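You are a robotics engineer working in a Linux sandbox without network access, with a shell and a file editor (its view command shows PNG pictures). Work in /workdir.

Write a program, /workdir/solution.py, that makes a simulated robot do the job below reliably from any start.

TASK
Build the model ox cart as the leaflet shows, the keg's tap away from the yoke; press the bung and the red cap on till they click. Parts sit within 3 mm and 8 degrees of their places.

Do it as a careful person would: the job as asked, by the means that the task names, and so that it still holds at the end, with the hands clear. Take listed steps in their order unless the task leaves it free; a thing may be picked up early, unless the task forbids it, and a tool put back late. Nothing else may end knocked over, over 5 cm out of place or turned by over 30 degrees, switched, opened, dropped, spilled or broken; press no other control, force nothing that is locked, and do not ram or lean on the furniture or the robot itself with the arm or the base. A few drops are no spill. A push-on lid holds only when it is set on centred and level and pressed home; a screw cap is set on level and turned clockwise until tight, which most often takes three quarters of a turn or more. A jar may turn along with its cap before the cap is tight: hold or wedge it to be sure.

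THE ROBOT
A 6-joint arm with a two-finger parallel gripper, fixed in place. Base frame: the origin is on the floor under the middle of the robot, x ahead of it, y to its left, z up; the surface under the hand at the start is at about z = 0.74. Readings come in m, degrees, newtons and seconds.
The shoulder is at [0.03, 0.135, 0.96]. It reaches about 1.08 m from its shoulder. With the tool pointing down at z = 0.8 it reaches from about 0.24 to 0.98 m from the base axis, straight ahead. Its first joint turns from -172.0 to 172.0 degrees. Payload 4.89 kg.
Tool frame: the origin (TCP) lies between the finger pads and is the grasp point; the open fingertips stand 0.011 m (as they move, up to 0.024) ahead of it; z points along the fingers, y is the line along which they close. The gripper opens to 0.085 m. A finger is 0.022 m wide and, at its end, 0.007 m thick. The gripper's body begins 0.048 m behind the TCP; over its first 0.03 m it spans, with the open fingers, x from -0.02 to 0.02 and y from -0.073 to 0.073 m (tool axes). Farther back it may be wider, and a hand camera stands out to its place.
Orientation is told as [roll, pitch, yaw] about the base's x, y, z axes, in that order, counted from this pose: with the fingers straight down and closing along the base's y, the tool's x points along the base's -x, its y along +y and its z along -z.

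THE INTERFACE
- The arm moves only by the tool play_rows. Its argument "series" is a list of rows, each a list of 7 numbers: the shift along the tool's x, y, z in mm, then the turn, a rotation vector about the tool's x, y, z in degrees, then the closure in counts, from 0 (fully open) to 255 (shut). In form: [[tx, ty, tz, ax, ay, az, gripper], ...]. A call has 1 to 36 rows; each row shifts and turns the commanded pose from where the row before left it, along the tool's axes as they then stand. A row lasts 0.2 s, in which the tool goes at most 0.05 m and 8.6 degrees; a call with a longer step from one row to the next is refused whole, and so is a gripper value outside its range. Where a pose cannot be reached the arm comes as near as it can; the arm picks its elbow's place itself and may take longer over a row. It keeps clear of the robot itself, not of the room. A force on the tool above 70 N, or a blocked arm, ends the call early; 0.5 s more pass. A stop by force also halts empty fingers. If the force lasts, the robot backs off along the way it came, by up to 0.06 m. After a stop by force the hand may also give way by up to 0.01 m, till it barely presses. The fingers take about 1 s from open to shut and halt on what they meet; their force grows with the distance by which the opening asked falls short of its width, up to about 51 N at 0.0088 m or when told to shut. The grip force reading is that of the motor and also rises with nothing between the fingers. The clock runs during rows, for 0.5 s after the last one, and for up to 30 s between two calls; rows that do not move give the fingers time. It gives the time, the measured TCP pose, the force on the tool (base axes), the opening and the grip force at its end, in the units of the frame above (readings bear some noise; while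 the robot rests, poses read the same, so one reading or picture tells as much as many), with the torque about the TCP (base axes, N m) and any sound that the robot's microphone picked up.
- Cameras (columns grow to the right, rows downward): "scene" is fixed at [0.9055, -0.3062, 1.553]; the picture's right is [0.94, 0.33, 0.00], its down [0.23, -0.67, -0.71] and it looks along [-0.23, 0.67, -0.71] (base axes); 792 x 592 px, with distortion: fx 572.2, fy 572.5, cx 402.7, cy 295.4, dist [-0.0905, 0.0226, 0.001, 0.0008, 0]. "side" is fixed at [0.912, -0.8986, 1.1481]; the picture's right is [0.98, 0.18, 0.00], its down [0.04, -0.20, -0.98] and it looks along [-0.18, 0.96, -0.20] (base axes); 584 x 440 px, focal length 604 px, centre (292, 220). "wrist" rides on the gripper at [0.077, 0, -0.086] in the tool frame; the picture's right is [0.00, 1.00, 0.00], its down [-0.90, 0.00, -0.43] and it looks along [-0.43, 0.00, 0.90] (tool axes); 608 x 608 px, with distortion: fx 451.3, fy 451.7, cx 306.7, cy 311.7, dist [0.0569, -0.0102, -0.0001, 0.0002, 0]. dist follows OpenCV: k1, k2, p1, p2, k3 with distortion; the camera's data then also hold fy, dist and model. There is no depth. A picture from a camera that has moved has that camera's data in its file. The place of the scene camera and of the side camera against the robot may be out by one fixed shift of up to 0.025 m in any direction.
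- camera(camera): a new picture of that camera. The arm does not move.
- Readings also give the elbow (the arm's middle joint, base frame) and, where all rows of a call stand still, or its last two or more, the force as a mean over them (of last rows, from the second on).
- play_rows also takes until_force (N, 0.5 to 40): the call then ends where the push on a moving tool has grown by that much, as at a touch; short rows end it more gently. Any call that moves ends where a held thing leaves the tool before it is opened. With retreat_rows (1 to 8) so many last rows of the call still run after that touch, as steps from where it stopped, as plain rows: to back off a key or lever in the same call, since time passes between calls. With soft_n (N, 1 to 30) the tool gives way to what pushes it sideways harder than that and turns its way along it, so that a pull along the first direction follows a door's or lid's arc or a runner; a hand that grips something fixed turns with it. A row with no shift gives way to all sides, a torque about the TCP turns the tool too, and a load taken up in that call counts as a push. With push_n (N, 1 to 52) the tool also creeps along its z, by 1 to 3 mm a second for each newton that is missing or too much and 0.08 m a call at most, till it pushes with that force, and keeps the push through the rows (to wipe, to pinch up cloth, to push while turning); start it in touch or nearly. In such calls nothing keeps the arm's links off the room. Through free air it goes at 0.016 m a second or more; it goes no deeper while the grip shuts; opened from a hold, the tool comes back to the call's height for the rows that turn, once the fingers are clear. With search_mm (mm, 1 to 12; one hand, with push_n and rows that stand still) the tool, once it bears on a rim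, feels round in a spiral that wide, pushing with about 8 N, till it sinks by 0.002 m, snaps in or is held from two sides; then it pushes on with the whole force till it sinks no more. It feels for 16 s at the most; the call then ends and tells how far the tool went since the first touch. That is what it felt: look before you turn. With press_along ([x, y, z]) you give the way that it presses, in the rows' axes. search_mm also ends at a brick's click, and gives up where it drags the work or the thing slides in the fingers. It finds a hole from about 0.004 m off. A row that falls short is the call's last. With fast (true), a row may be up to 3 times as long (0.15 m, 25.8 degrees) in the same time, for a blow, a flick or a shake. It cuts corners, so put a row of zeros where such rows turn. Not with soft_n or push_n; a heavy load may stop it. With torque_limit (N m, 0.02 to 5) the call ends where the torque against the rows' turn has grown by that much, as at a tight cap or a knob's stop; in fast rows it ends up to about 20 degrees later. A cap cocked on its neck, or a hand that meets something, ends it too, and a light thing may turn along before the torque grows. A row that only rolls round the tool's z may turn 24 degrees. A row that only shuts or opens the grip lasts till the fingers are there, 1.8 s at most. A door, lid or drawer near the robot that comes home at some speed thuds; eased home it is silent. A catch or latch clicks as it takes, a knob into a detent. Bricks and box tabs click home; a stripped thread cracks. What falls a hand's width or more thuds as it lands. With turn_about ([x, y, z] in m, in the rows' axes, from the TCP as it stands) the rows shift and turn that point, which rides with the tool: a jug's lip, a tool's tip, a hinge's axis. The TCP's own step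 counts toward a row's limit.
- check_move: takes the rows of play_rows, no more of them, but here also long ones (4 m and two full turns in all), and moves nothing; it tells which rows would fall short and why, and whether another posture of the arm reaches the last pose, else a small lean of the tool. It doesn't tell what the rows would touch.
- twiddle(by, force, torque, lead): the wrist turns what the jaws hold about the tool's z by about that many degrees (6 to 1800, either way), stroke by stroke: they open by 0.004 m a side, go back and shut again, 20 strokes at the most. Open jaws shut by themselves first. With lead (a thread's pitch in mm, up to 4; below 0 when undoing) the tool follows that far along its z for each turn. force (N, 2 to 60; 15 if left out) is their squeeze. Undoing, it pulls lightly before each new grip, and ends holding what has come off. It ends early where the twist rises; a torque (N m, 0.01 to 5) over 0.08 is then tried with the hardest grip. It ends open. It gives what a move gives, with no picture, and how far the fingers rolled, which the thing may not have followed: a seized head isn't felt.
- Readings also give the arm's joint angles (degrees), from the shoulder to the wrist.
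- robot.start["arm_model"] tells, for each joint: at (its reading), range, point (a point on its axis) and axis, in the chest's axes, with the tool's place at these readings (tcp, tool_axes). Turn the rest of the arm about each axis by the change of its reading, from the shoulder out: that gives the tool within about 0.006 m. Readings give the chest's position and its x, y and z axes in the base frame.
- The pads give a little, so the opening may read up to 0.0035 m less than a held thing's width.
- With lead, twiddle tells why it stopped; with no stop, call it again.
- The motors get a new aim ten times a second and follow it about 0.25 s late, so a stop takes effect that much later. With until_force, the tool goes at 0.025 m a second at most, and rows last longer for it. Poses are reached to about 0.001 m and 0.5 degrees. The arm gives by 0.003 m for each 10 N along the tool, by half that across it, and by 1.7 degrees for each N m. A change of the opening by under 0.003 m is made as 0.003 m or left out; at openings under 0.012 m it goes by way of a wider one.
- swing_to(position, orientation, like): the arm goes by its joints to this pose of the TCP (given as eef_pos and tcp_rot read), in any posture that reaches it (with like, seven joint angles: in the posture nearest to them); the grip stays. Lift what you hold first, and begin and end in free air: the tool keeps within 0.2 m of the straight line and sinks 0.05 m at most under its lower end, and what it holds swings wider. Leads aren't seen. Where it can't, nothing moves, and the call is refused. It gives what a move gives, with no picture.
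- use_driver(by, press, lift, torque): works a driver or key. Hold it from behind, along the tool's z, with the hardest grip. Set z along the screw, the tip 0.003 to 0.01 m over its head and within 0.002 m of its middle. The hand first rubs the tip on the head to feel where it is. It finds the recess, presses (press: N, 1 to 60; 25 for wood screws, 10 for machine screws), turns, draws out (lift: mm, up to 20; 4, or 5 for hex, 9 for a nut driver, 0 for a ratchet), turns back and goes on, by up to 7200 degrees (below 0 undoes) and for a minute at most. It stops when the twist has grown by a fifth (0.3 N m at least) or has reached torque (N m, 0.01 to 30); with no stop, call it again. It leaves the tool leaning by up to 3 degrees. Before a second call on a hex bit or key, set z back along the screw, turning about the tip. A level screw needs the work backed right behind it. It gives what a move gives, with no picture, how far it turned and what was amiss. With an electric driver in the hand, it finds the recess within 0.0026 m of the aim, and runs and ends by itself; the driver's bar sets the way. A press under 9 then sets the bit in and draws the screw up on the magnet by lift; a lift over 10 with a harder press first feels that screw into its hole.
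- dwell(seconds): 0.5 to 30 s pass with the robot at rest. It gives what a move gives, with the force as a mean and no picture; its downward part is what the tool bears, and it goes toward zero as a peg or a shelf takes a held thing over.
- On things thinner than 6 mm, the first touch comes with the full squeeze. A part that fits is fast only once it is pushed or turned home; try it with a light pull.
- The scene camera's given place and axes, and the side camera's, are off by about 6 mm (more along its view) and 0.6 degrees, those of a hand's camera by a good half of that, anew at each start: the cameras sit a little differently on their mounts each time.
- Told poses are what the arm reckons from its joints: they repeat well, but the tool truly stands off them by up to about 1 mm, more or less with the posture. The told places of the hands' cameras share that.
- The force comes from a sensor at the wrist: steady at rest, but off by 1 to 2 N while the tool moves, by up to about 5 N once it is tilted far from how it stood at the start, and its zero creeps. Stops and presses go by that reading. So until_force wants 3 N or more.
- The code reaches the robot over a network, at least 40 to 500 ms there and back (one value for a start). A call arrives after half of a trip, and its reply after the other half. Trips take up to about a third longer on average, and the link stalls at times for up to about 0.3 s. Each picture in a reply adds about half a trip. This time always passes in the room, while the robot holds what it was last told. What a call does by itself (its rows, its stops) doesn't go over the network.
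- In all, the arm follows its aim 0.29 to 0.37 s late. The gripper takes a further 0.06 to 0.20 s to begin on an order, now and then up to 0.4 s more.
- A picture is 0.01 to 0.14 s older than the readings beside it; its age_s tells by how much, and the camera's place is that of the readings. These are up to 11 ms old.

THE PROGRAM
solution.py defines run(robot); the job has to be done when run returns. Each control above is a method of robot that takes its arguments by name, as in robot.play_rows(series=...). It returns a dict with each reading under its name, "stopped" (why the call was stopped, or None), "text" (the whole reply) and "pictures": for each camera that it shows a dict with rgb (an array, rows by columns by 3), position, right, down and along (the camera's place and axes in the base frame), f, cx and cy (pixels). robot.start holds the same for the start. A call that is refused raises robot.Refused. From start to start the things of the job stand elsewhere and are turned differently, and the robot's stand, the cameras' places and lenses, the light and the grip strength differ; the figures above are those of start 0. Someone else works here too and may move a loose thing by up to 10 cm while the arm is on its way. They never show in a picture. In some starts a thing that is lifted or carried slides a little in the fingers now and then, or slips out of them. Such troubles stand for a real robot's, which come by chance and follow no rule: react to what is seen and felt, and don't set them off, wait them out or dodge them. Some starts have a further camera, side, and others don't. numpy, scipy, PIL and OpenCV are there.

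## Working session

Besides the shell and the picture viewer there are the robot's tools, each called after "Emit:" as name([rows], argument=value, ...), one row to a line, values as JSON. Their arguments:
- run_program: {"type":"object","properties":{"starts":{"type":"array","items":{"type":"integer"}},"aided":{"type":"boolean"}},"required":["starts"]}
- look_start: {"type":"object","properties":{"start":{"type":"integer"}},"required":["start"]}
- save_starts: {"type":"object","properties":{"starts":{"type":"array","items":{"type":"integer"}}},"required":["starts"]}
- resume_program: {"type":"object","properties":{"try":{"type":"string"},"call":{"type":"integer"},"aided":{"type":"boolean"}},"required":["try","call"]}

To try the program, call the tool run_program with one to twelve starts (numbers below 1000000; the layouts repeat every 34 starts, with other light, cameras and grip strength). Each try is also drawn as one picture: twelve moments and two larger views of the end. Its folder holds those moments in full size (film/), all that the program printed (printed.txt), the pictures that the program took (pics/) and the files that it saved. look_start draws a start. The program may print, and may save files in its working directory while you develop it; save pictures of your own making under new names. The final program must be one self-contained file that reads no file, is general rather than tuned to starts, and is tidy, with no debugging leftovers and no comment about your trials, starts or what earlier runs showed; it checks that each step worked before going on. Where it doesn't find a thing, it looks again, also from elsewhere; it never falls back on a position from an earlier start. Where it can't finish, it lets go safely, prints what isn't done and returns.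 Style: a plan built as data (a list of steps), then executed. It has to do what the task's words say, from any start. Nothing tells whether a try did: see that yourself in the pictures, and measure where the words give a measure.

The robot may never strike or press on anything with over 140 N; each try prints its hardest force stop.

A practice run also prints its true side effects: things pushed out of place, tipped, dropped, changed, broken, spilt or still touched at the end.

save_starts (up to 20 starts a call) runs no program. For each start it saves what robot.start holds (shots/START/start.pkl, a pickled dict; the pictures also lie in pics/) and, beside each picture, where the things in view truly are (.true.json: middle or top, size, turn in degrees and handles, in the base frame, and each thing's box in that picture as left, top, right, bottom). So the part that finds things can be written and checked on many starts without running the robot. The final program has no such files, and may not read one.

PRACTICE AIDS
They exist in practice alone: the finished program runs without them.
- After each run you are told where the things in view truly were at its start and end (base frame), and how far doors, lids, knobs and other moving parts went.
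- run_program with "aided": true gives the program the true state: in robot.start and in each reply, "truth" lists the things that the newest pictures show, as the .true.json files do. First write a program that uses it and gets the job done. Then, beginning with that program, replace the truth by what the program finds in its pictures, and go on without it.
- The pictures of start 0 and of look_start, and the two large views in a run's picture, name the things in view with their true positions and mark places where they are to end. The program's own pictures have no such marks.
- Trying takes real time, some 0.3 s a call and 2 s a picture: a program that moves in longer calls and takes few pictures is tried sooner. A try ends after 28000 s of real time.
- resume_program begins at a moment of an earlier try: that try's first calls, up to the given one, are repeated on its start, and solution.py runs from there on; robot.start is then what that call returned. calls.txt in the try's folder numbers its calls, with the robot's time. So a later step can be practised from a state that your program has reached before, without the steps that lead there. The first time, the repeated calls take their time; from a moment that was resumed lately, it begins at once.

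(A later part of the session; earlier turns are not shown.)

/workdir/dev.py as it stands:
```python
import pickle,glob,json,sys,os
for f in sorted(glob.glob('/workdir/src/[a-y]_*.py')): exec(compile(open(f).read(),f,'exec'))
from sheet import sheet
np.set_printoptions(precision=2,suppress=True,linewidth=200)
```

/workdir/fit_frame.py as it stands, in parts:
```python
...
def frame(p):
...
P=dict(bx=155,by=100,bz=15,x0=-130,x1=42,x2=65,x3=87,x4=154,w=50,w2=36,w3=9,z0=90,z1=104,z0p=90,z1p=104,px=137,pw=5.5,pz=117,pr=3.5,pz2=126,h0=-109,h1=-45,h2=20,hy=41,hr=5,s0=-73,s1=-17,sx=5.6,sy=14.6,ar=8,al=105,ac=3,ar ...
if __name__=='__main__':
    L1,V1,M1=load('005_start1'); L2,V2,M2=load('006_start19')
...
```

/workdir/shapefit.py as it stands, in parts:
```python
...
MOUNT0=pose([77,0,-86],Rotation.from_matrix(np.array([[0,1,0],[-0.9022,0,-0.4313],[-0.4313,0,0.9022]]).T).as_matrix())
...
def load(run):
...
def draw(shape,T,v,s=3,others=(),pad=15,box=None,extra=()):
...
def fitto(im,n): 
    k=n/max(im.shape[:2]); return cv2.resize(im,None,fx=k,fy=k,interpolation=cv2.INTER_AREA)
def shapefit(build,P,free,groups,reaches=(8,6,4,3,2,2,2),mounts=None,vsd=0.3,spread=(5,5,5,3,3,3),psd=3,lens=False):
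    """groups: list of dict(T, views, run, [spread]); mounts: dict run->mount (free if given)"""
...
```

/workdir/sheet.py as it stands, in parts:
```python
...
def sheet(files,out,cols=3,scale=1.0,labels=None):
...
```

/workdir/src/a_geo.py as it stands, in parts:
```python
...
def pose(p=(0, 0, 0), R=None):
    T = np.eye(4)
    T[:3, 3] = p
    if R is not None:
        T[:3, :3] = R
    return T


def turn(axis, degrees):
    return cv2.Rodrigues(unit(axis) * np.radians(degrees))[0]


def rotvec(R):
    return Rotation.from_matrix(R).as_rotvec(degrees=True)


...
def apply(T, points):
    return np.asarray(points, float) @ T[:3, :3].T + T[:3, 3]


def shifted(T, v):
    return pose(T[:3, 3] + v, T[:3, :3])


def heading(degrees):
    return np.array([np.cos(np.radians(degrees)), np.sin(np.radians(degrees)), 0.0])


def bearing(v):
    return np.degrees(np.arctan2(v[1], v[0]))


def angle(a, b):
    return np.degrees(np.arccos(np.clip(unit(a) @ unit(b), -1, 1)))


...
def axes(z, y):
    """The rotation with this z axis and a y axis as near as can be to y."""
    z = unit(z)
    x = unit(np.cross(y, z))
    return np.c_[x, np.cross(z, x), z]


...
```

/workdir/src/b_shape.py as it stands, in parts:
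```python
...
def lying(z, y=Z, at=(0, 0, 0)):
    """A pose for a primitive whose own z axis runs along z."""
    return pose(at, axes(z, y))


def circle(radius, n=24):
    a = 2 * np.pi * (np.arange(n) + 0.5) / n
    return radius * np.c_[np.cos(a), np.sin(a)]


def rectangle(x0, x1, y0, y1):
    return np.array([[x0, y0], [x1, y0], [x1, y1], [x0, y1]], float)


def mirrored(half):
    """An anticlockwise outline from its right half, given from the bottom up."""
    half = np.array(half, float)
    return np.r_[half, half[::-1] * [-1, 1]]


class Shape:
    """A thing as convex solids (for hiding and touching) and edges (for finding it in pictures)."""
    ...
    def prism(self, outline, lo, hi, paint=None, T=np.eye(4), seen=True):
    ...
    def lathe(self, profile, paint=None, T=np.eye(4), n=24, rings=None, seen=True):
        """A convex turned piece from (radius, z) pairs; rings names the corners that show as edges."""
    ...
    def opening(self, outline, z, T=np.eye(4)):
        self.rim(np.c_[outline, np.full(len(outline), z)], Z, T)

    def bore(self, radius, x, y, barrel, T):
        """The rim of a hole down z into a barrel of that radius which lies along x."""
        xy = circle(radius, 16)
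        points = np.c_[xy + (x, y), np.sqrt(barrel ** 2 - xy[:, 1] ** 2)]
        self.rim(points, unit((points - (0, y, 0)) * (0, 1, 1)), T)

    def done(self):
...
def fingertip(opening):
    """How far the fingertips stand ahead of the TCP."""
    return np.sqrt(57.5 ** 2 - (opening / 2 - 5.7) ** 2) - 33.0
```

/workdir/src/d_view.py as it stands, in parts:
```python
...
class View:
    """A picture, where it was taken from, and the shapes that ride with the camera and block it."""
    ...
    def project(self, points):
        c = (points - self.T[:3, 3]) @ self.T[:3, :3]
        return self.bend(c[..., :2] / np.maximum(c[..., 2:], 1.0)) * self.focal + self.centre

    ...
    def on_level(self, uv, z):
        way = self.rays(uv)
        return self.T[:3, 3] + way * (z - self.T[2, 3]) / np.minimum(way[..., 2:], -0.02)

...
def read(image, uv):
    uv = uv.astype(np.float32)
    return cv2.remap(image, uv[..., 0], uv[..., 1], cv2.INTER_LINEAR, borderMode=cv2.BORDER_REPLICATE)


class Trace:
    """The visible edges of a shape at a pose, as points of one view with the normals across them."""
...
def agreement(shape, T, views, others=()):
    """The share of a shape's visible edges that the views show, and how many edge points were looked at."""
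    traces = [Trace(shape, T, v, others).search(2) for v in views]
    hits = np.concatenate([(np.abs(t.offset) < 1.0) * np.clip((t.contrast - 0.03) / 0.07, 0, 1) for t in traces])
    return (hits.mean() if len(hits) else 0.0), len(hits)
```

View /workdir/v/a.png

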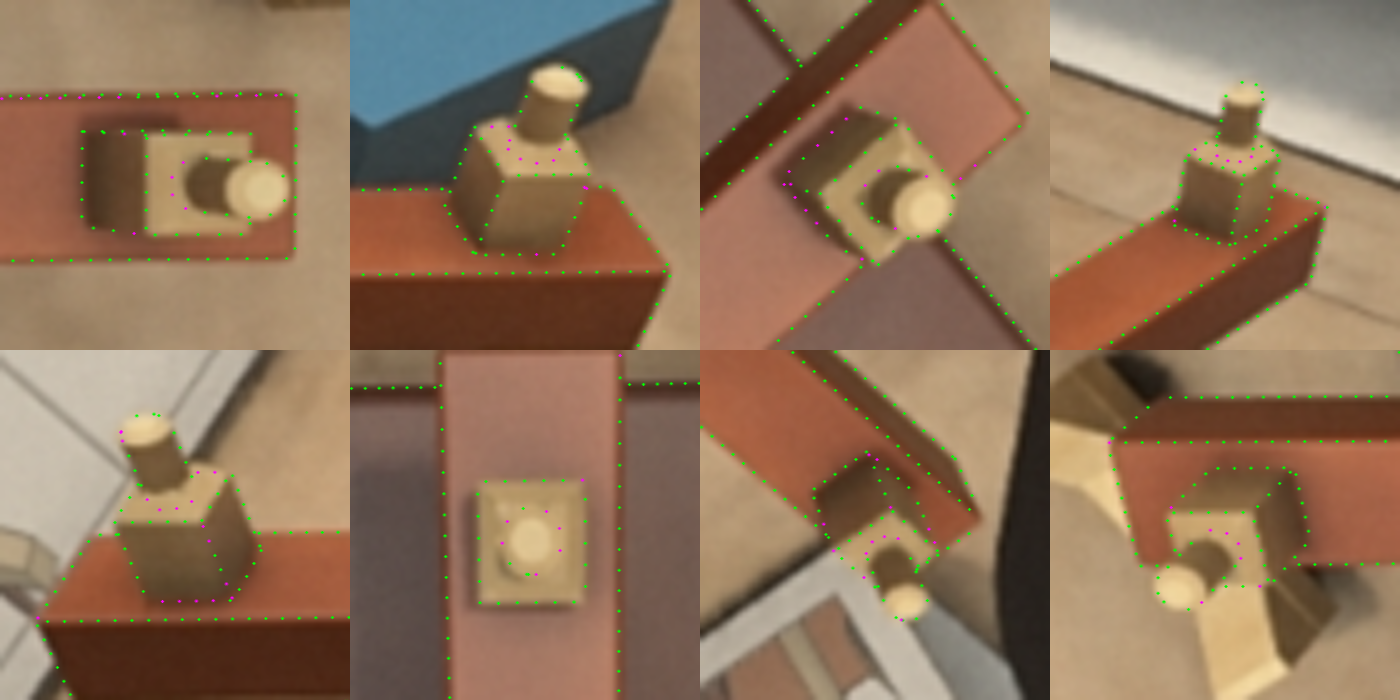

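```bash
cd /workdir; python3 - <<'E'
from shapefit import *
ims=[]
for s in (1,19,3,7):
    d=pickle.load(open(f'shots/{s}/start.pkl','rb')); im=d['pictures']['wrist']['rgb'][:,:,::-1]
    ims.append((255*(im[370:,:]/255.)**0.6).astype('u1'))
L=pickle.load(open('runs/006_start19/log.pkl','rb'))
for i in (36,39): ims.append((255*(L[i]['pic']['rgb'][330:568,:,::-1]/255.)**0.6).astype('u1'))
sheet(ims,'v/a.png',2,1.55)
E
```

```text
(no output)
```

View /workdir/v/a.png

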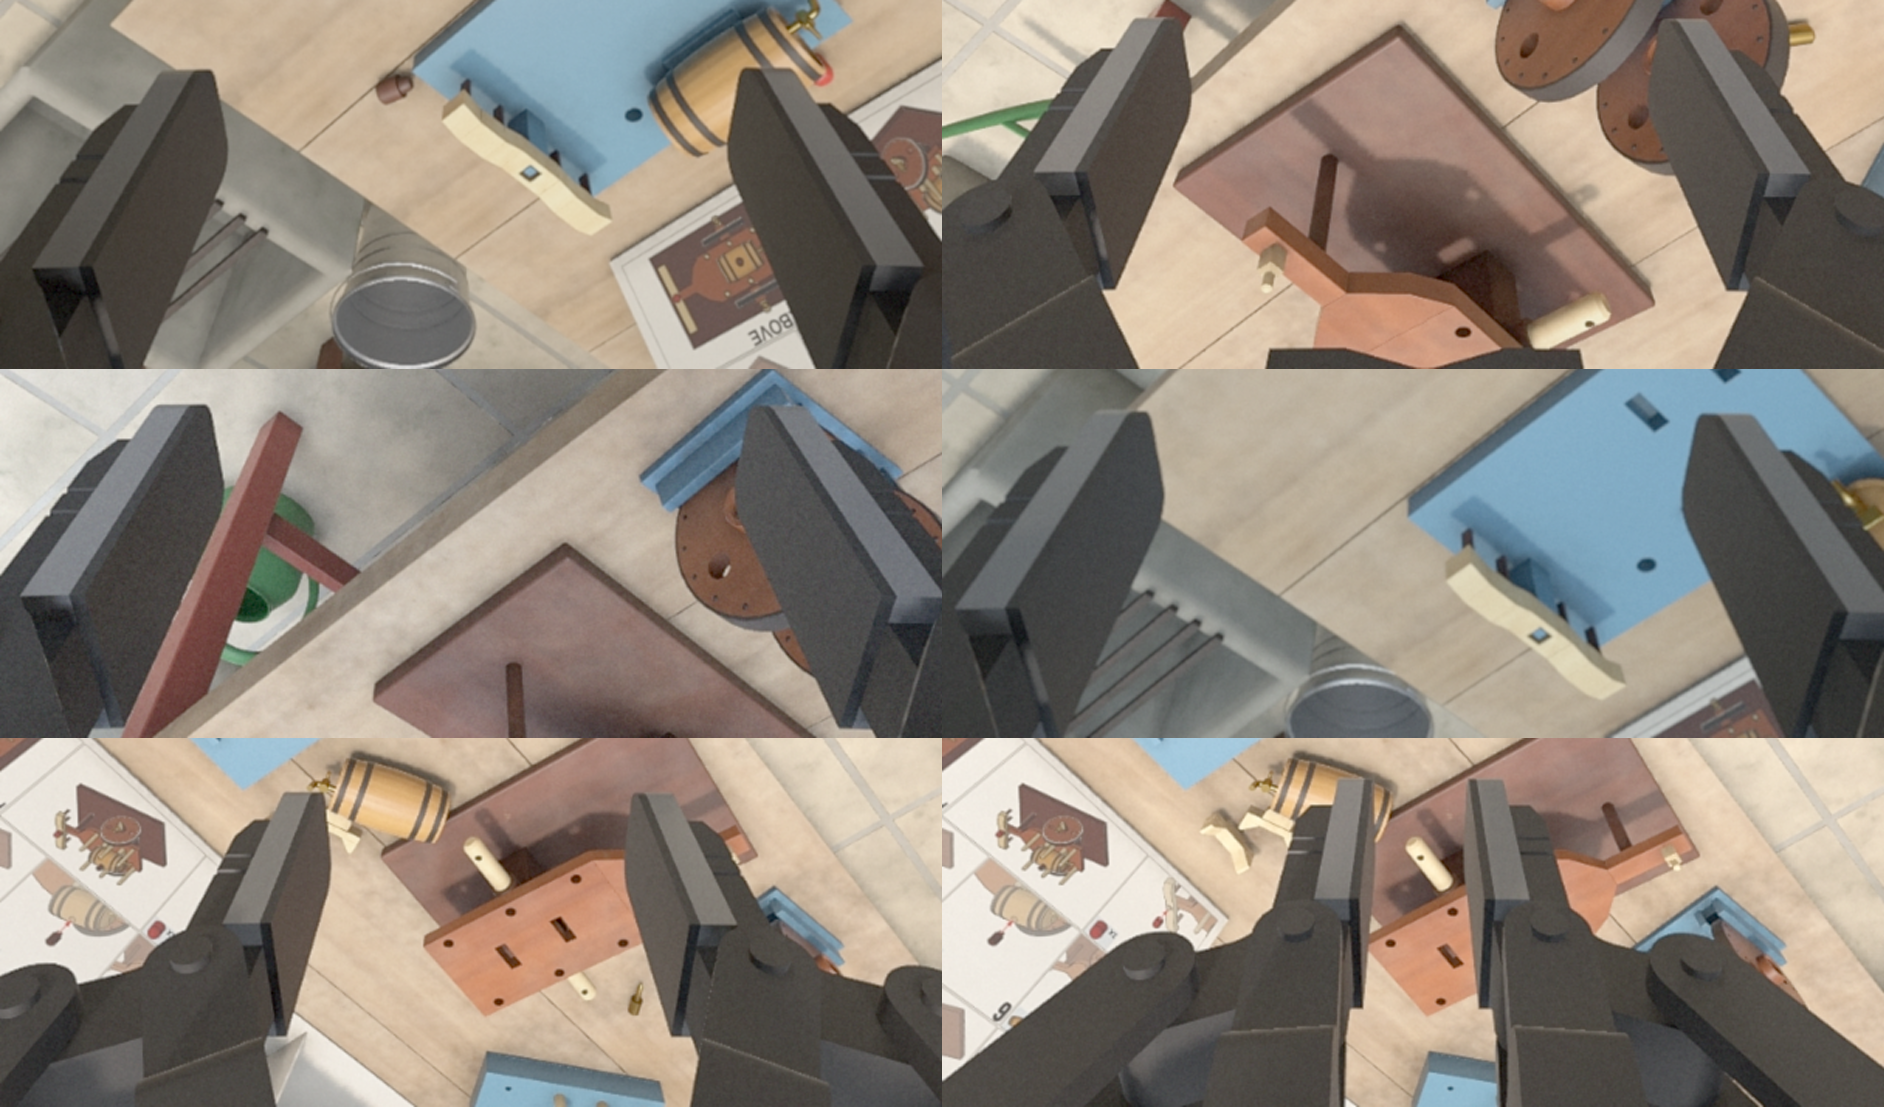

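```bash
cd /workdir; cat > fit_pad.py <<'E'
from shapefit import *
import fit_frame
def pad(p):
    s=Shape(); g=type('g',(),p)
    a=np.radians(np.arange(0,91,15))
    half=[(g.hx,-g.L)]+[(g.hx-g.rc+g.rc*np.cos(t),-g.rz+g.rz*np.sin(t)) for t in a]
    T=pose((0,0,g.dz),np.c_[X,Z,-Y])
    s.prism(mirrored(half),-g.t,-g.t0,T=T)
    s.box((-7,7),(g.t-1,g.t+7),(-40,-9),seen=False)
    s.box((-14,14),(2,30),(-60,-g.L-1),seen=False)
    return s
PP=dict(hx=11,L=37.5,rc=4,rz=4,t=7.5,t0=0,dz=0)
def pads(w): return [pose((0,k*w/2,fingertip(w)),np.diag([k,k,1.])) for k in (1,-1)]
def coarse(v,S,w):
    tr=[(Trace(S,T,v),T) for T in pads(w)]
    P=np.concatenate([apply(T,t.local) for t,T in tr]); N=np.concatenate([t.normal for t,T in tr])
    g=np.log(v.image.mean(2)+15); g=cv2.GaussianBlur(g,(0,0),1.5); gx,gy=cv2.Sobel(g,5,1,0),cv2.Sobel(g,5,0,1); m=np.hypot(gx,gy)+.3
    G=np.dstack([gx/m,gy/m])
    D=np.stack(np.meshgrid(np.arange(-12,12.1,1),np.arange(-10,10.1,1),np.arange(-16,16.1,1)),-1).reshape(-1,3)@v.T[:3,:3].T
    uv=v.project(P[None,::3]-D[:,None]); sc=np.abs((read(G,uv)*N[::3]).sum(2)).mean(1)
    return D[sc.argmax()],sc.max()
if __name__=='__main__':
    S=pad(PP).done(); G=[]; mounts={}
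    for s in range(0,40):
        d=pickle.load(open(f'shots/{s}/start.pkl','rb')); v=View(d['pictures']['wrist'],MOUNT0.copy(),np.eye(4))
        dd,sc=coarse(v,S,85.1); print(s,dd.round(0),round(sc,2),end=' | ')
        mounts[s]=shifted(MOUNT0,dd); v.T=mounts[s].copy()
        if sc>0.5: G+=[dict(T=T,views=[v],run=s,hand=1,spread=(.05,.05,.05,.05,.05,.05)) for T in pads(85.1)]
    mounts={r:m for r,m in mounts.items() if any(g['run']==r for g in G)}
    P=shapefit(pad,PP,['L','rc','rz','t','hx'],G,reaches=(5,4,3,3,2,2),mounts=mounts)
    E=np.array([np.r_[m[:3,3]-MOUNT0[:3,3],rotvec(m[:3,:3]@MOUNT0[:3,:3].T)] for m in mounts.values()]); print(len(E),E.mean(0),E.std(0),(E[:,:3]@MOUNT0[:3,:3]).std(0)); print(E[1],E[list(mounts).index(19)])
    S=pad(P).done()
    sheet([draw(S,G[i]['T'],G[i]['views'][0],2.5) for i in range(10)],'v/a.png',5)
E
time python3 fit_pad.py
```

```text
0 [1. 3. 6.] 0.58 | 1 [4. 0. 5.] 0.54 | 2 [ 1. -1. -0.] 0.56 | 3 [ 2.  2. -1.] 0.48 | 4 [-5.  1.  1.] 0.56 | 5 [-1. -1. -4.] 0.57 | 6 [-1.  1. -6.] 0.57 | 7 [-2. -1.  7.] 0.53 | 8 [-2.  1.  0.] 0.55 | 9 [-7. -2.  6.] 0.51 | 10 [ 1.  4. -2.] 0.57 | 11 [1. 2. 3.] 0.53 | 12 [0. 3. 0.] 0.53 | 13 [1. 2. 3.] 0.54 | 14 [ 2.  3. -1.] 0.54 | 15 [ 1.  1. -7.] 0.62 | 16 [-0.  1.  3.] 0.51 | 17 [1. 5. 6.] 0.56 | 18 [ 3. -1.  5.] 0.57 | 19 [ 3.  0. -7.] 0.53 | 20 [-3.  1. -3.] 0.54 | 21 [ 1. -3.  4.] 0.53 | 22 [ 4.  3. -6.] 0.58 | 23 [ 0. -4. -3.] 0.59 | 24 [ 0. -3.  0.] 0.53 | 25 [-1.  0. -2.] 0.49 | 26 [-5.  1.  2.] 0.54 | 27 [-2.  0.  7.] 0.56 | 28 [2. 0. 5.] 0.54 | 29 [-2.  3. -4.] 0.53 | 30 [ 6.  1. -5.] 0.56 | 31 [5. 0. 0.] 0.5 | 32 [0. 0. 4.] 0.52 | 33 [-3. -1. -1.] 0.53 | 34 [ 4.  1. -5.] 0.6 | 35 [ 4.  0. -7.] 0.53 | 36 [-1.  1. -2.] 0.61 | 37 [-1.  1.  4.] 0.52 | 38 [-1. -3.  6.] 0.51 | 39 [-2. -2.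  4.] 0.59 | rms 0.34 L=37.35(0.02); rc=4.90(0.13); rz=4.94(0.08); t=6.59(0.01); hx=10.93(0.01)
37 [-0.64  0.34  0.49 -0.02  0.12 -0.03] [2.72 2.15 4.48 0.34 0.35 0.33] [2.15 2.55 4.58]
[3.38 0.27 4.81 0.04 0.21 0.25] [ 2.92 -1.25 -7.36 -0.21 -0.06 -0.33]
real	0m9.536s
user	0m11.786s
sys	0m1.095s
```

View /workdir/v/a.png

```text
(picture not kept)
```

```bash
cd /workdir; python3 - <<'E'
s=open('fit_pad.py').read()
s=s.replace("    s.prism(mirrored(half),-g.t,-g.t0,T=T)\n","    s.prism(mirrored(half),-g.t,-g.t0,T=T)\n    k=len(s.lines); s.prism(mirrored(half),-g.t0,0,T=T)\n    for l in s.lines[k:]: l[:,12]=0\n")
s=s.replace("hx=11,L=37.5,rc=4,rz=4,t=7.5,t0=0","hx=11,L=37.4,rc=5,rz=5,t=6.6,t0=1.3")
s=s.replace("s.box((-14,14),(2,30),(-60,-g.L-1),seen=False)","s.box((-7,7),(2,30),(-60,-g.L-1),seen=False)")
open('fit_pad.py','w').write(s)
E
cat > fit_joint.py <<'E'
from shapefit import *
import fit_frame,fit_pad
def meanview(L,V,idx):
    pic=dict(L[idx[0]]['pic']); pic['rgb']=np.mean([L[i]['pic']['rgb'] for i in idx],0).astype('u1')
    v=View(pic,MOUNT0.copy(),np.eye(4)); v.w=np.mean([V[i].w for i in idx]); return v
if __name__=='__main__':
    PF,mounts=pickle.load(open('v/frame.pkl','rb'))
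    L1,V1,M1=load('005_start1'); L2,V2,M2=load('006_start19')
    H1=meanview(L1,V1,list(range(32))); H2=meanview(L2,V2,list(range(30)))
    PP=dict(fit_pad.PP); SP=fit_pad.pad(PP).done()
    mounts={}
    for r,H in ((1,H1),(2,H2)):
        d,sc=fit_pad.coarse(H,SP,H.w); print(d,sc,H.w); mounts[r]=shifted(MOUNT0,d); H.T=mounts[r].copy()
    sp=(.02,.3,.02,.3,.02,.02)
    GH=[dict(T=T,views=[H],run=r,hand=1,spread=sp) for r,H in ((1,H1),(2,H2)) for T in fit_pad.pads(85.1)]
    PP=shapefit(fit_pad.pad,PP,['L','rc','rz','t','t0'],GH,reaches=(4,3,3,2,2,2),mounts=mounts)
    for r in (1,2): print(mounts[r][:3,3]-MOUNT0[:3,3],rotvec(mounts[r][:3,:3]@MOUNT0[:3,:3].T))
    for g in GH: print(g['T'][:3,3],rotvec(g['T'][:3,:3].T@g['T0'][:3,:3]))
    # joint: one combined shape, pad part far away from the frame
    OFF=np.array([0,0,5000.])
    def both(p):
        s=fit_frame.frame({k[2:]:v for k,v in p.items() if k[:2]=='f_'}); q=fit_pad.pad({k[2:]:v for k,v in p.items() if k[:2]=='p_'})
        return s,q
    import shapefit as sf
    G=[dict(T=pose([503,377.8,740],turn(Z,44.36)),views=V1[:16],run=1,spread=(3,3,1,.01,.01,1)),dict(T=pose([429.8,516.7,740],turn(Z,-141.97)),views=V2[:6],run=2,spread=(3,3,1,.01,.01,1))]
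    for r,V in ((1,V1),(2,V2)):
        for v in V:
            if v: v.T=v.tool@mounts[r]
    # frame with scale fixed by round numbers
    k=50/50.44
    PF={a:b*k for a,b in PF.items()}
    PF.update(bx=155,by=100,x0=-130,w=50,z1=104,h0=-109,h1=-45,h2=19,hy=41,ax=-45,s0=-73,s1=-17)
    m2={r:m.copy() for r,m in mounts.items()}
    PF=shapefit(fit_frame.frame,PF,[a for a in PF if a not in('h0','h1','h2','hy','z1','bx')],G,reaches=(6,4,3,3,2,2,2,2),mounts=m2)
    for r in (1,2): print(m2[r][:3,3]-MOUNT0[:3,3],rotvec(m2[r][:3,:3]@MOUNT0[:3,:3].T))
    for g in G: print(g['T'][:3,3],bearing(g['T'][:3,0]))
    for r,H in ((1,H1),(2,H2)): H.T=m2[r].copy(); H.d=np.zeros(6)
    GH2=[dict(T=T,views=[H],run=r,hand=1,spread=(1,1,1,.3,.02,.02)) for r,H in ((1,H1),(2,H2)) for T in fit_pad.pads(85.1)]
    shapefit(fit_pad.pad,PP,[],GH2,reaches=(5,4,3,3,2,2,2),vsd=0.001)
    for g in GH2: print(g['T'][:3,3]-g['T0'][:3,3])
    SP=fit_pad.pad(PP).done()
    for i in range(34,46):
        v=V2[i]; v2=View(L2[i]['pic'],m2[2].copy(),np.eye(4))
        print(round(v.w,1),round(fingertip(v.w),2),[fit(SP,T,[v2],(.05,1,1,.5,.02,.02),reaches=(5,3,2,2))[:3,3]-T[:3,3] for T in fit_pad.pads(v.w)])
    pickle.dump((PF,PP,m2),open('v/joint.pkl','wb'))
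E
python3 fit_joint.py
```

```text
[3.22 0.   4.86] 0.6504144377874743 85.2
[ 2.55  0.   -7.65] 0.6941249812773281 85.09999999999998
rms 0.18 L=37.44(0.16); rc=5.06(0.43); rz=5.17(0.35); t=6.52(0.07); t0=1.48(0.05)
[3.57 0.41 4.75] [0.09 0.15 0.28]
[ 2.97 -1.07 -7.62] [-0.12  0.01 -0.31]
[-0.   42.63 11.14] [-0.1  0.   0. ]
[  0.   -42.63  11.14] [ 0.04  0.   -0.  ]
[-0.   42.63 11.14] [-0.13  0.    0.  ]
[  0.   -42.63  11.14] [0. 0. 0.]
rms 0.433 by=99.88(0.02); bz=14.63(0.06); x0=-130.26(0.04); x1=39.53(0.15); x2=62.46(0.23); x3=85.88(0.05); x4=152.34(0.08); w=50.14(0.02); w2=36.22(0.21); w3=8.67(0.03); z0=89.89(0.08); z0p=90.23(0.12); z1p=103.67(0.07); px=135.41(0.07); pw=5.05(0.04); pz=115.64(0.13); pr=2.73(0.07); pz2=126.24(0.24); hr=4.84(0.02); s0=-73.16(0.05); s1=-17.00(0.05); sx=5.49(0.03); sy=14.49(0.05); ar=7.95(0.03); al=105.10(0.12); ac=2.94(0.24); ar2=5.68(0.22); ax=-45.08(0.03); az=77.99(0.08); pinr=3.09(0.05); piny=91.79(0.07); cr=12.41(0.10); cy=49.92(0.09); lr=5.77(0.05); lx=105.46(0.07)
[4.05 0.13 4.25] [0.07 0.09 0.26]
[ 3.23 -0.05 -8.43] [-0.15  0.03  0.03]
[502.88 377.77 739.65] 44.343287631954084
[429.83 516.8  740.02] -141.85800628338615
rms 0.253 
[ 0.35 -0.12 -0.54]
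[ 0.32 -0.34 -0.49]
[0.41 0.54 1.12]
[ 0.24  0.39 -0.46]
85.1 11.14 [array([0.03, 0.67, 1.64]), array([ 0.02,  0.32, -0.21])]
72.0 15.87 [array([0.03, 0.82, 2.14]), array([ 0.02,  0.31, -0.25])]
57.9 19.59 [array([0.03, 0.86, 3.09]), array([ 0.01,  0.3 , -0.31])]
45.1 21.98 [array([ 0.02,  0.71, -0.57]), array([ 0.  ,  0.4 , -0.21])]
32.0 23.57 [array([ 0.  ,  0.77, -0.46]), array([ 0.  ,  0.4 , -0.29])]
17.9 24.41 [array([-0.01,  0.75, -0.46]), array([-0.  ,  0.36, -0.36])]
8.3 24.48 [array([-0.  ,  0.88, -0.34]), array([ 0.  ,  0.47, -0.3 ])]
0.0 24.22 [array([ 0.  , -0.28, -0.58]), array([ 0.  ,  1.17, -0.54])]
8.0 24.47 [array([ 0.01,  0.68, -0.46]), array([ 0.  ,  0.57, -0.31])]
17.9 24.41 [array([ 0.01,  0.7 , -0.51]), array([-0.01,  0.52, -0.35])]
32.0 23.57 [array([ 0.02,  0.66, -0.54]), array([ 0.  ,  0.51, -0.28])]
58.9 19.37 [array([0.03, 0.73, 3.11]), array([ 0.01,  0.44, -0.19])]
```

```bash
cd /workdir; cat > fit_parts.py <<'E'
from shapefit import *
PF,PP,m2=pickle.load(open('v/joint.pkl','rb'))
L1,V1,M1=load('005_start1'); L2,V2,M2=load('006_start19')
for r,V in ((1,V1),(2,V2)):
    for v in V:
        if v: v.T=v.tool@m2[r]
def G(p): return type('g',(),p)
def pin(p):
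    s=Shape(); g=G(p)
    s.lathe([(g.r,0),(g.r,g.h-g.c),(g.r2,g.h)]); s.lathe([(g.rt,-g.l),(g.rs,-g.l+g.ct),(g.rs,0)],rings=[0]); return s
def saddle(p):
    s=Shape(); g=G(p); T=pose((0,0,0),np.c_[Y,Z,X])
    s.prism(mirrored([(g.w,0),(g.w,g.h2),(g.w2,g.h2),(g.w1,g.h1)]),-g.t,g.t,T=T)
    s.prism(mirrored([(g.tw2,-g.tl),(g.tw,-g.tl+g.tc),(g.tw,0)]),-g.tt,g.tt,T=T); return s
def keg(p):
    s=Shape(); g=G(p); T=lying(X)
    half=[(g.r0,g.x0),(g.r1,g.x1),(g.r2,g.x2),(g.r3,g.x3),(g.r4,g.x4),(g.r5,g.x5)]
    s.lathe([(r,-x) for r,x in half[::-1]]+half,T=T,n=48,rings=[0,1,2,3,4,7,8,9,10,11])
    s.bore(g.hr,g.hx,0,g.hz,np.eye(4))
    s.lathe([(g.pr,-g.px),(g.pr,-g.x5)],T=lying(X,at=(0,0,g.pz)),rings=[],n=12)
    s.lathe([(g.vr,g.v0),(g.vr,g.v1)],T=pose((-g.vx,0,0)),n=12)
    s.box((-g.vx-g.kt,-g.vx+g.kt),(-g.kw,g.kw),(g.k0,g.k1))
    s.lathe([(g.pr,g.s0),(g.pr,g.pz)],T=pose((-g.sx,0,0)),n=12,rings=[0])
    return s
def yoke(p):
    s=Shape(); g=G(p); T=pose((0,0,0),np.c_[Y,Z,X])
    s.prism(mirrored([(g.y0,0),(g.y1,g.b1),(g.y2,g.b2),(g.y3,g.b3),(g.y3,g.t3),(g.y2,g.t2),(g.y1,g.t1),(g.y0,g.t0)]),-g.t,g.t,T=T)
    s.opening(rectangle(-g.h,g.h,-g.h,g.h),g.t0)
    for y in (-g.p1,-g.p0,g.p0,g.p1): s.lathe([(g.pr,g.pz),(g.pr,g.b1)],T=pose((0,y,0)),n=12,rings=[0])
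    return s
def wheel(p):
    s=Shape(); g=G(p)
    s.lathe([(g.r,-g.t),(g.r,g.t)],n=64); s.lathe([(g.hr,-g.h),(g.hr,g.h)])
    for k in (-1,1): s.opening(circle(g.br),g.h,lying(k*Z,Y))
    return s
def cap(p):
    s=Shape(); g=G(p); a=np.radians([0,25,50,75])
    s.lathe([(g.r,0)]+[(g.r*np.cos(t),g.h-g.d+g.d*np.sin(t)) for t in a]+[(0.5,g.h)]); return s
def stake(p):
    s=Shape(); g=G(p); s.lathe([(g.r,g.z0),(g.r1,g.h-g.c),(g.r2,g.h)]); return s
def show(build,P,pairs,n=380,cols=5,out='v/a.png'):
    S=build(P).done(); return [fitto(draw(S,T,v,4,pad=10),n) for T,v in pairs]
def find(S,T,V,spread,cands):
    best=max(((agreement(S,U,V)[0],i,U) for i,U in enumerate(fit(S,c,V,spread,reaches=(12,8,5,3)) for c in cands)),key=lambda x:x[:2]); return best[2]
if __name__=='__main__':
    ims=[]
    P=dict(r=6.5,h=20,c=1.5,r2=5,rs=2.5,l=22,ct=5,rt=1.2); S=pin(P).done()
    T=find(S,None,V2[6:10],(5,5,1,3,3,20),[pose((326,702,746.5),axes(heading(178+a),Z)) for a in range(0,360,90)])
    g=[dict(T=T,views=V2[6:10])]; P=shapefit(pin,P,list(P),g,reaches=(4,3,3,2,2,2)); print(g[0]['T'][:3,2:].T); ims+=show(pin,P,[(g[0]['T'],v) for v in V2[6:8]])
    P=dict(r=9,h=17,c=1.5,r2=7.5,rs=5.5,l=8,ct=1.5,rt=4.5); S=pin(P).done()
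    T=find(S,None,V2[10:14],(5,5,1,3,3,20),[pose(np.array((852,200,749))-4.5*heading(66+a),axes(heading(66+a),Z)) for a in range(0,360,90)])
    g=[dict(T=T,views=V2[10:14]+V2[26:30])]; P=shapefit(pin,P,list(P),g,reaches=(4,3,3,2,2,2)); print(g[0]['T'][:3,2:].T); ims+=show(pin,P,[(g[0]['T'],v) for v in V2[10:12]])
    P=dict(w=29,h2=23,w2=26.5,w1=13,h1=10,t=7,tw=14,tw2=12,tl=9,tc=2.5,tt=5); S=saddle(P).done()
    cs=[pose((661,506,747),turn(Z,-116+a)@turn(Y,90))@pose((0,0,-7)) for a in range(0,360,90)]
    g=[dict(T=find(S,None,V2[14:18],(5,5,1,1,1,20),cs),views=V2[14:18]+V2[22:25]),dict(T=fit(S,pose((702,520,749),turn(Z,-143)),V2[18:22],(3,3,1,1,1,3)),views=V2[18:22])]
    P=shapefit(saddle,P,list(P),g,reaches=(5,4,3,3,2,2,2)); print([x['T'][:3,3] for x in g]); ims+=show(saddle,P,[(g[0]['T'],V2[14]),(g[0]['T'],V2[22]),(g[1]['T'],V2[18])])
    P=dict(r=9,h=20,d=8); 
    c=V2[27].on_level([120+250/1.25,130+70/1.25],772); S=cap(P).done()
    g=[dict(T=fit(S,pose((c[0],c[1],758)),V2[26:30],(9,9,3,.1,.1,.1),reaches=(14,10,6,3)),views=V2[26:30],spread=(3,3,.5,.1,.1,.1))]
    P=shapefit(cap,P,list(P),g,reaches=(4,3,2,2)); print(g[0]['T'][:3,3]); ims+=show(cap,P,[(g[0]['T'],V2[27])])
    P=dict(r0=28.5,x0=10,r1=27.7,x1=25,r2=27.2,x2=31,r3=26,x3=40,r4=25,x4=46,r5=24,x5=49,hr=6,hx=0,hz=28.5,pr=2.5,px=70,pz=-10,vr=4.5,v0=-16,v1=-3,vx=60,kt=1.5,kw=8,k0=-3,k1=4,s0=-19,sx=72); S=keg(P).done()
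    Ta=find(S,None,V1[28:32],(5,5,1,1,1,3),[pose((762,270,787),turn(Z,-45))@pose((d,0,0)) for d in (8,12,16)])
    Tb=find(S,None,V2[22:26],(5,5,1,1,1,3),[pose((616,456,768.5),turn(Z,164)@turn(X,180))@pose((d,0,0)) for d in (8,12,16)])
    g=[dict(T=Ta,views=V1[28:32]+[V1[12],V1[13]]),dict(T=Tb,views=V2[22:26])]
    P=shapefit(keg,P,[k for k in P if k not in('x0',)],g,reaches=(8,6,5,4,3,3,2,2)); print([x['T'][:3,3] for x in g]); ims+=show(keg,P,[(g[0]['T'],V1[i]) for i in (29,30,12)]+[(g[1]['T'],V2[i]) for i in (22,24)])
    P=dict(y0=18,y1=34,y2=56,y3=72,b1=4,b2=4,b3=0,t0=14,t1=18,t2=18,t3=12,t=10,h=5.6,p0=28,p1=60,pr=2,pz=-24); S=yoke(P).done()
    g=[dict(T=pose((831,131,792),turn(Z,-45)),views=V1[28:32]+[V1[12],V1[13]]),dict(T=pose((814,246,792),turn(Z,-49)),views=V2[26:30])]
    P=shapefit(yoke,P,list(P),g,reaches=(8,6,5,4,3,3,2,2)); print([x['T'][:3,3] for x in g]); ims+=show(yoke,P,[(g[0]['T'],V1[i]) for i in (28,30,12)]+[(g[1]['T'],V2[i]) for i in (27,)])
    P=dict(r=58,t=6,hr=14,h=15,br=9)
    g=[dict(T=pose(c,axes(heading(27),Z)),views=V1[16:22]+[V1[14],V1[15]]) for c in ((262,492,805),(330,526,805))]; S=wheel(P).done()
    g[0]['others']=[(S,g[1]['T'])]; g[1]['others']=[(S,g[0]['T'])]; g[0]['views']=V1[16:22]
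    P=shapefit(wheel,P,list(P),g,reaches=(8,6,5,4,3,3,2,2)); print([x['T'][:3,2:].T for x in g]); ims+=show(wheel,P,[(g[1]['T'],V1[i]) for i in (16,18)])
    P=dict(r=5.5,r1=5.5,z0=0,h=73,c=2,r2=4)
    g=[dict(T=pose((x,y,770)),views=V1[24:28],spread=(3,3,.01,2,2,.1)) for x,y in ((376,716),(424,703),(473,691),(364,667),(412,655),(461,643))]
    P=shapefit(stake,P,list(P),g,reaches=(6,5,4,3,3,2,2)); print([(x['T'][:3,3],angle(x['T'][:3,2],Z).round(1)) for x in g]); ims+=show(stake,P,[(g[2]['T'],V1[25])])
    sheet(ims,'v/a.png',5)
E
python3 fit_parts.py
```

```text
rms 0.364 r=6.35(0.04); h=20.44(0.17); c=2.21(0.25); r2=3.80(0.33); rs=2.72(0.04); l=22.29(0.18); ct=3.99(0.42); rt=1.12(0.17)
[[  0.04   1.     0.01]
 [325.24 704.07 746.31]]
rms 0.338 r=8.88(0.04); h=17.08(0.11); c=2.08(0.21); r2=6.80(0.22); rs=5.70(0.06); l=8.03(0.09); ct=1.97(0.28); rt=4.27(0.18)
[[ -0.41  -0.91  -0.  ]
 [853.48 205.51 749.45]]
rms 0.458 w=29.05(0.06); h2=20.76(0.06); w2=25.84(0.07); w1=12.80(0.05); h1=7.81(0.04); t=6.98(0.02); tw=14.20(0.05); tw2=12.21(0.13); tl=11.24(0.05); tc=2.80(0.22); tt=4.52(0.06)
[array([658.11, 502.79, 746.7 ]), array([701.09, 521.35, 751.12])]
rms 0.297 r=8.88(0.07); h=19.19(0.85); d=5.76(1.16)
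[782.2  292.2  758.05]
rms 0.441 r0=28.58(0.04); r1=27.80(0.04); x1=24.98(0.03); r2=27.38(0.04); x2=31.19(0.04); r3=25.88(0.05); x3=41.04(0.04); r4=25.31(0.05); x4=47.21(0.05); r5=23.91(0.05); x5=50.25(0.05); hr=6.25(0.06); hx=0.00(0.09); hz=28.58(0.12); pr=2.89(0.04); px=70.32(0.21); pz=-11.24(0.22); vr=4.38(0.04); v0=-15.27(0.23); v1=-4.14(0.39); vx=60.23(0.07); kt=0.92(0.05); kw=7.42(0.09); k0=-3.67(0.26); k1=3.88(0.17); s0=-21.26(0.24); sx=71.12(0.11)
[array([769.79, 261.72, 786.5 ]), array([603.95, 460.08, 768.61])]
rms 0.264 y0=18.00(0.60); y1=34.25(0.71); y2=55.90(0.55); y3=72.15(0.09); b1=3.97(0.22); b2=4.08(0.21); b3=-0.90(0.24); t0=13.83(0.13); t1=17.85(0.17); t2=17.84(0.17); t3=13.00(0.16); t=9.97(0.02); h=5.74(0.03); p0=29.13(0.11); p1=61.25(0.12); pr=2.20(0.07); pz=-25.29(0.33)
[array([830.12, 130.62, 791.75]), array([812.83, 247.29, 792.12])]
rms 0.593 r=57.86(0.06); t=6.09(0.02); hr=13.97(0.05); h=14.74(0.03); br=8.60(0.10)
[array([[  0.89,   0.45,  -0.  ],
       [260.77, 491.44, 804.61]]), array([[  0.89,   0.45,  -0.  ],
       [328.85, 525.97, 804.61]])]
rms 0.236 r=6.43(0.03); r1=6.01(0.03); z0=-2.52(0.40); h=72.88(0.28); c=4.34(0.21); r2=4.09(0.03)
[(array([374.69, 715.54, 770.  ]), np.float64(0.1)), (array([423.29, 703.3 , 770.  ]), np.float64(0.1)), (array([471.95, 690.94, 770.  ]), np.float64(0.1)), (array([362.36, 666.94, 770.  ]), np.float64(0.1)), (array([410.95, 654.62, 770.  ]), np.float64(0.0)), (array([459.61, 642.28, 770.  ]), np.float64(0.0))]
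```

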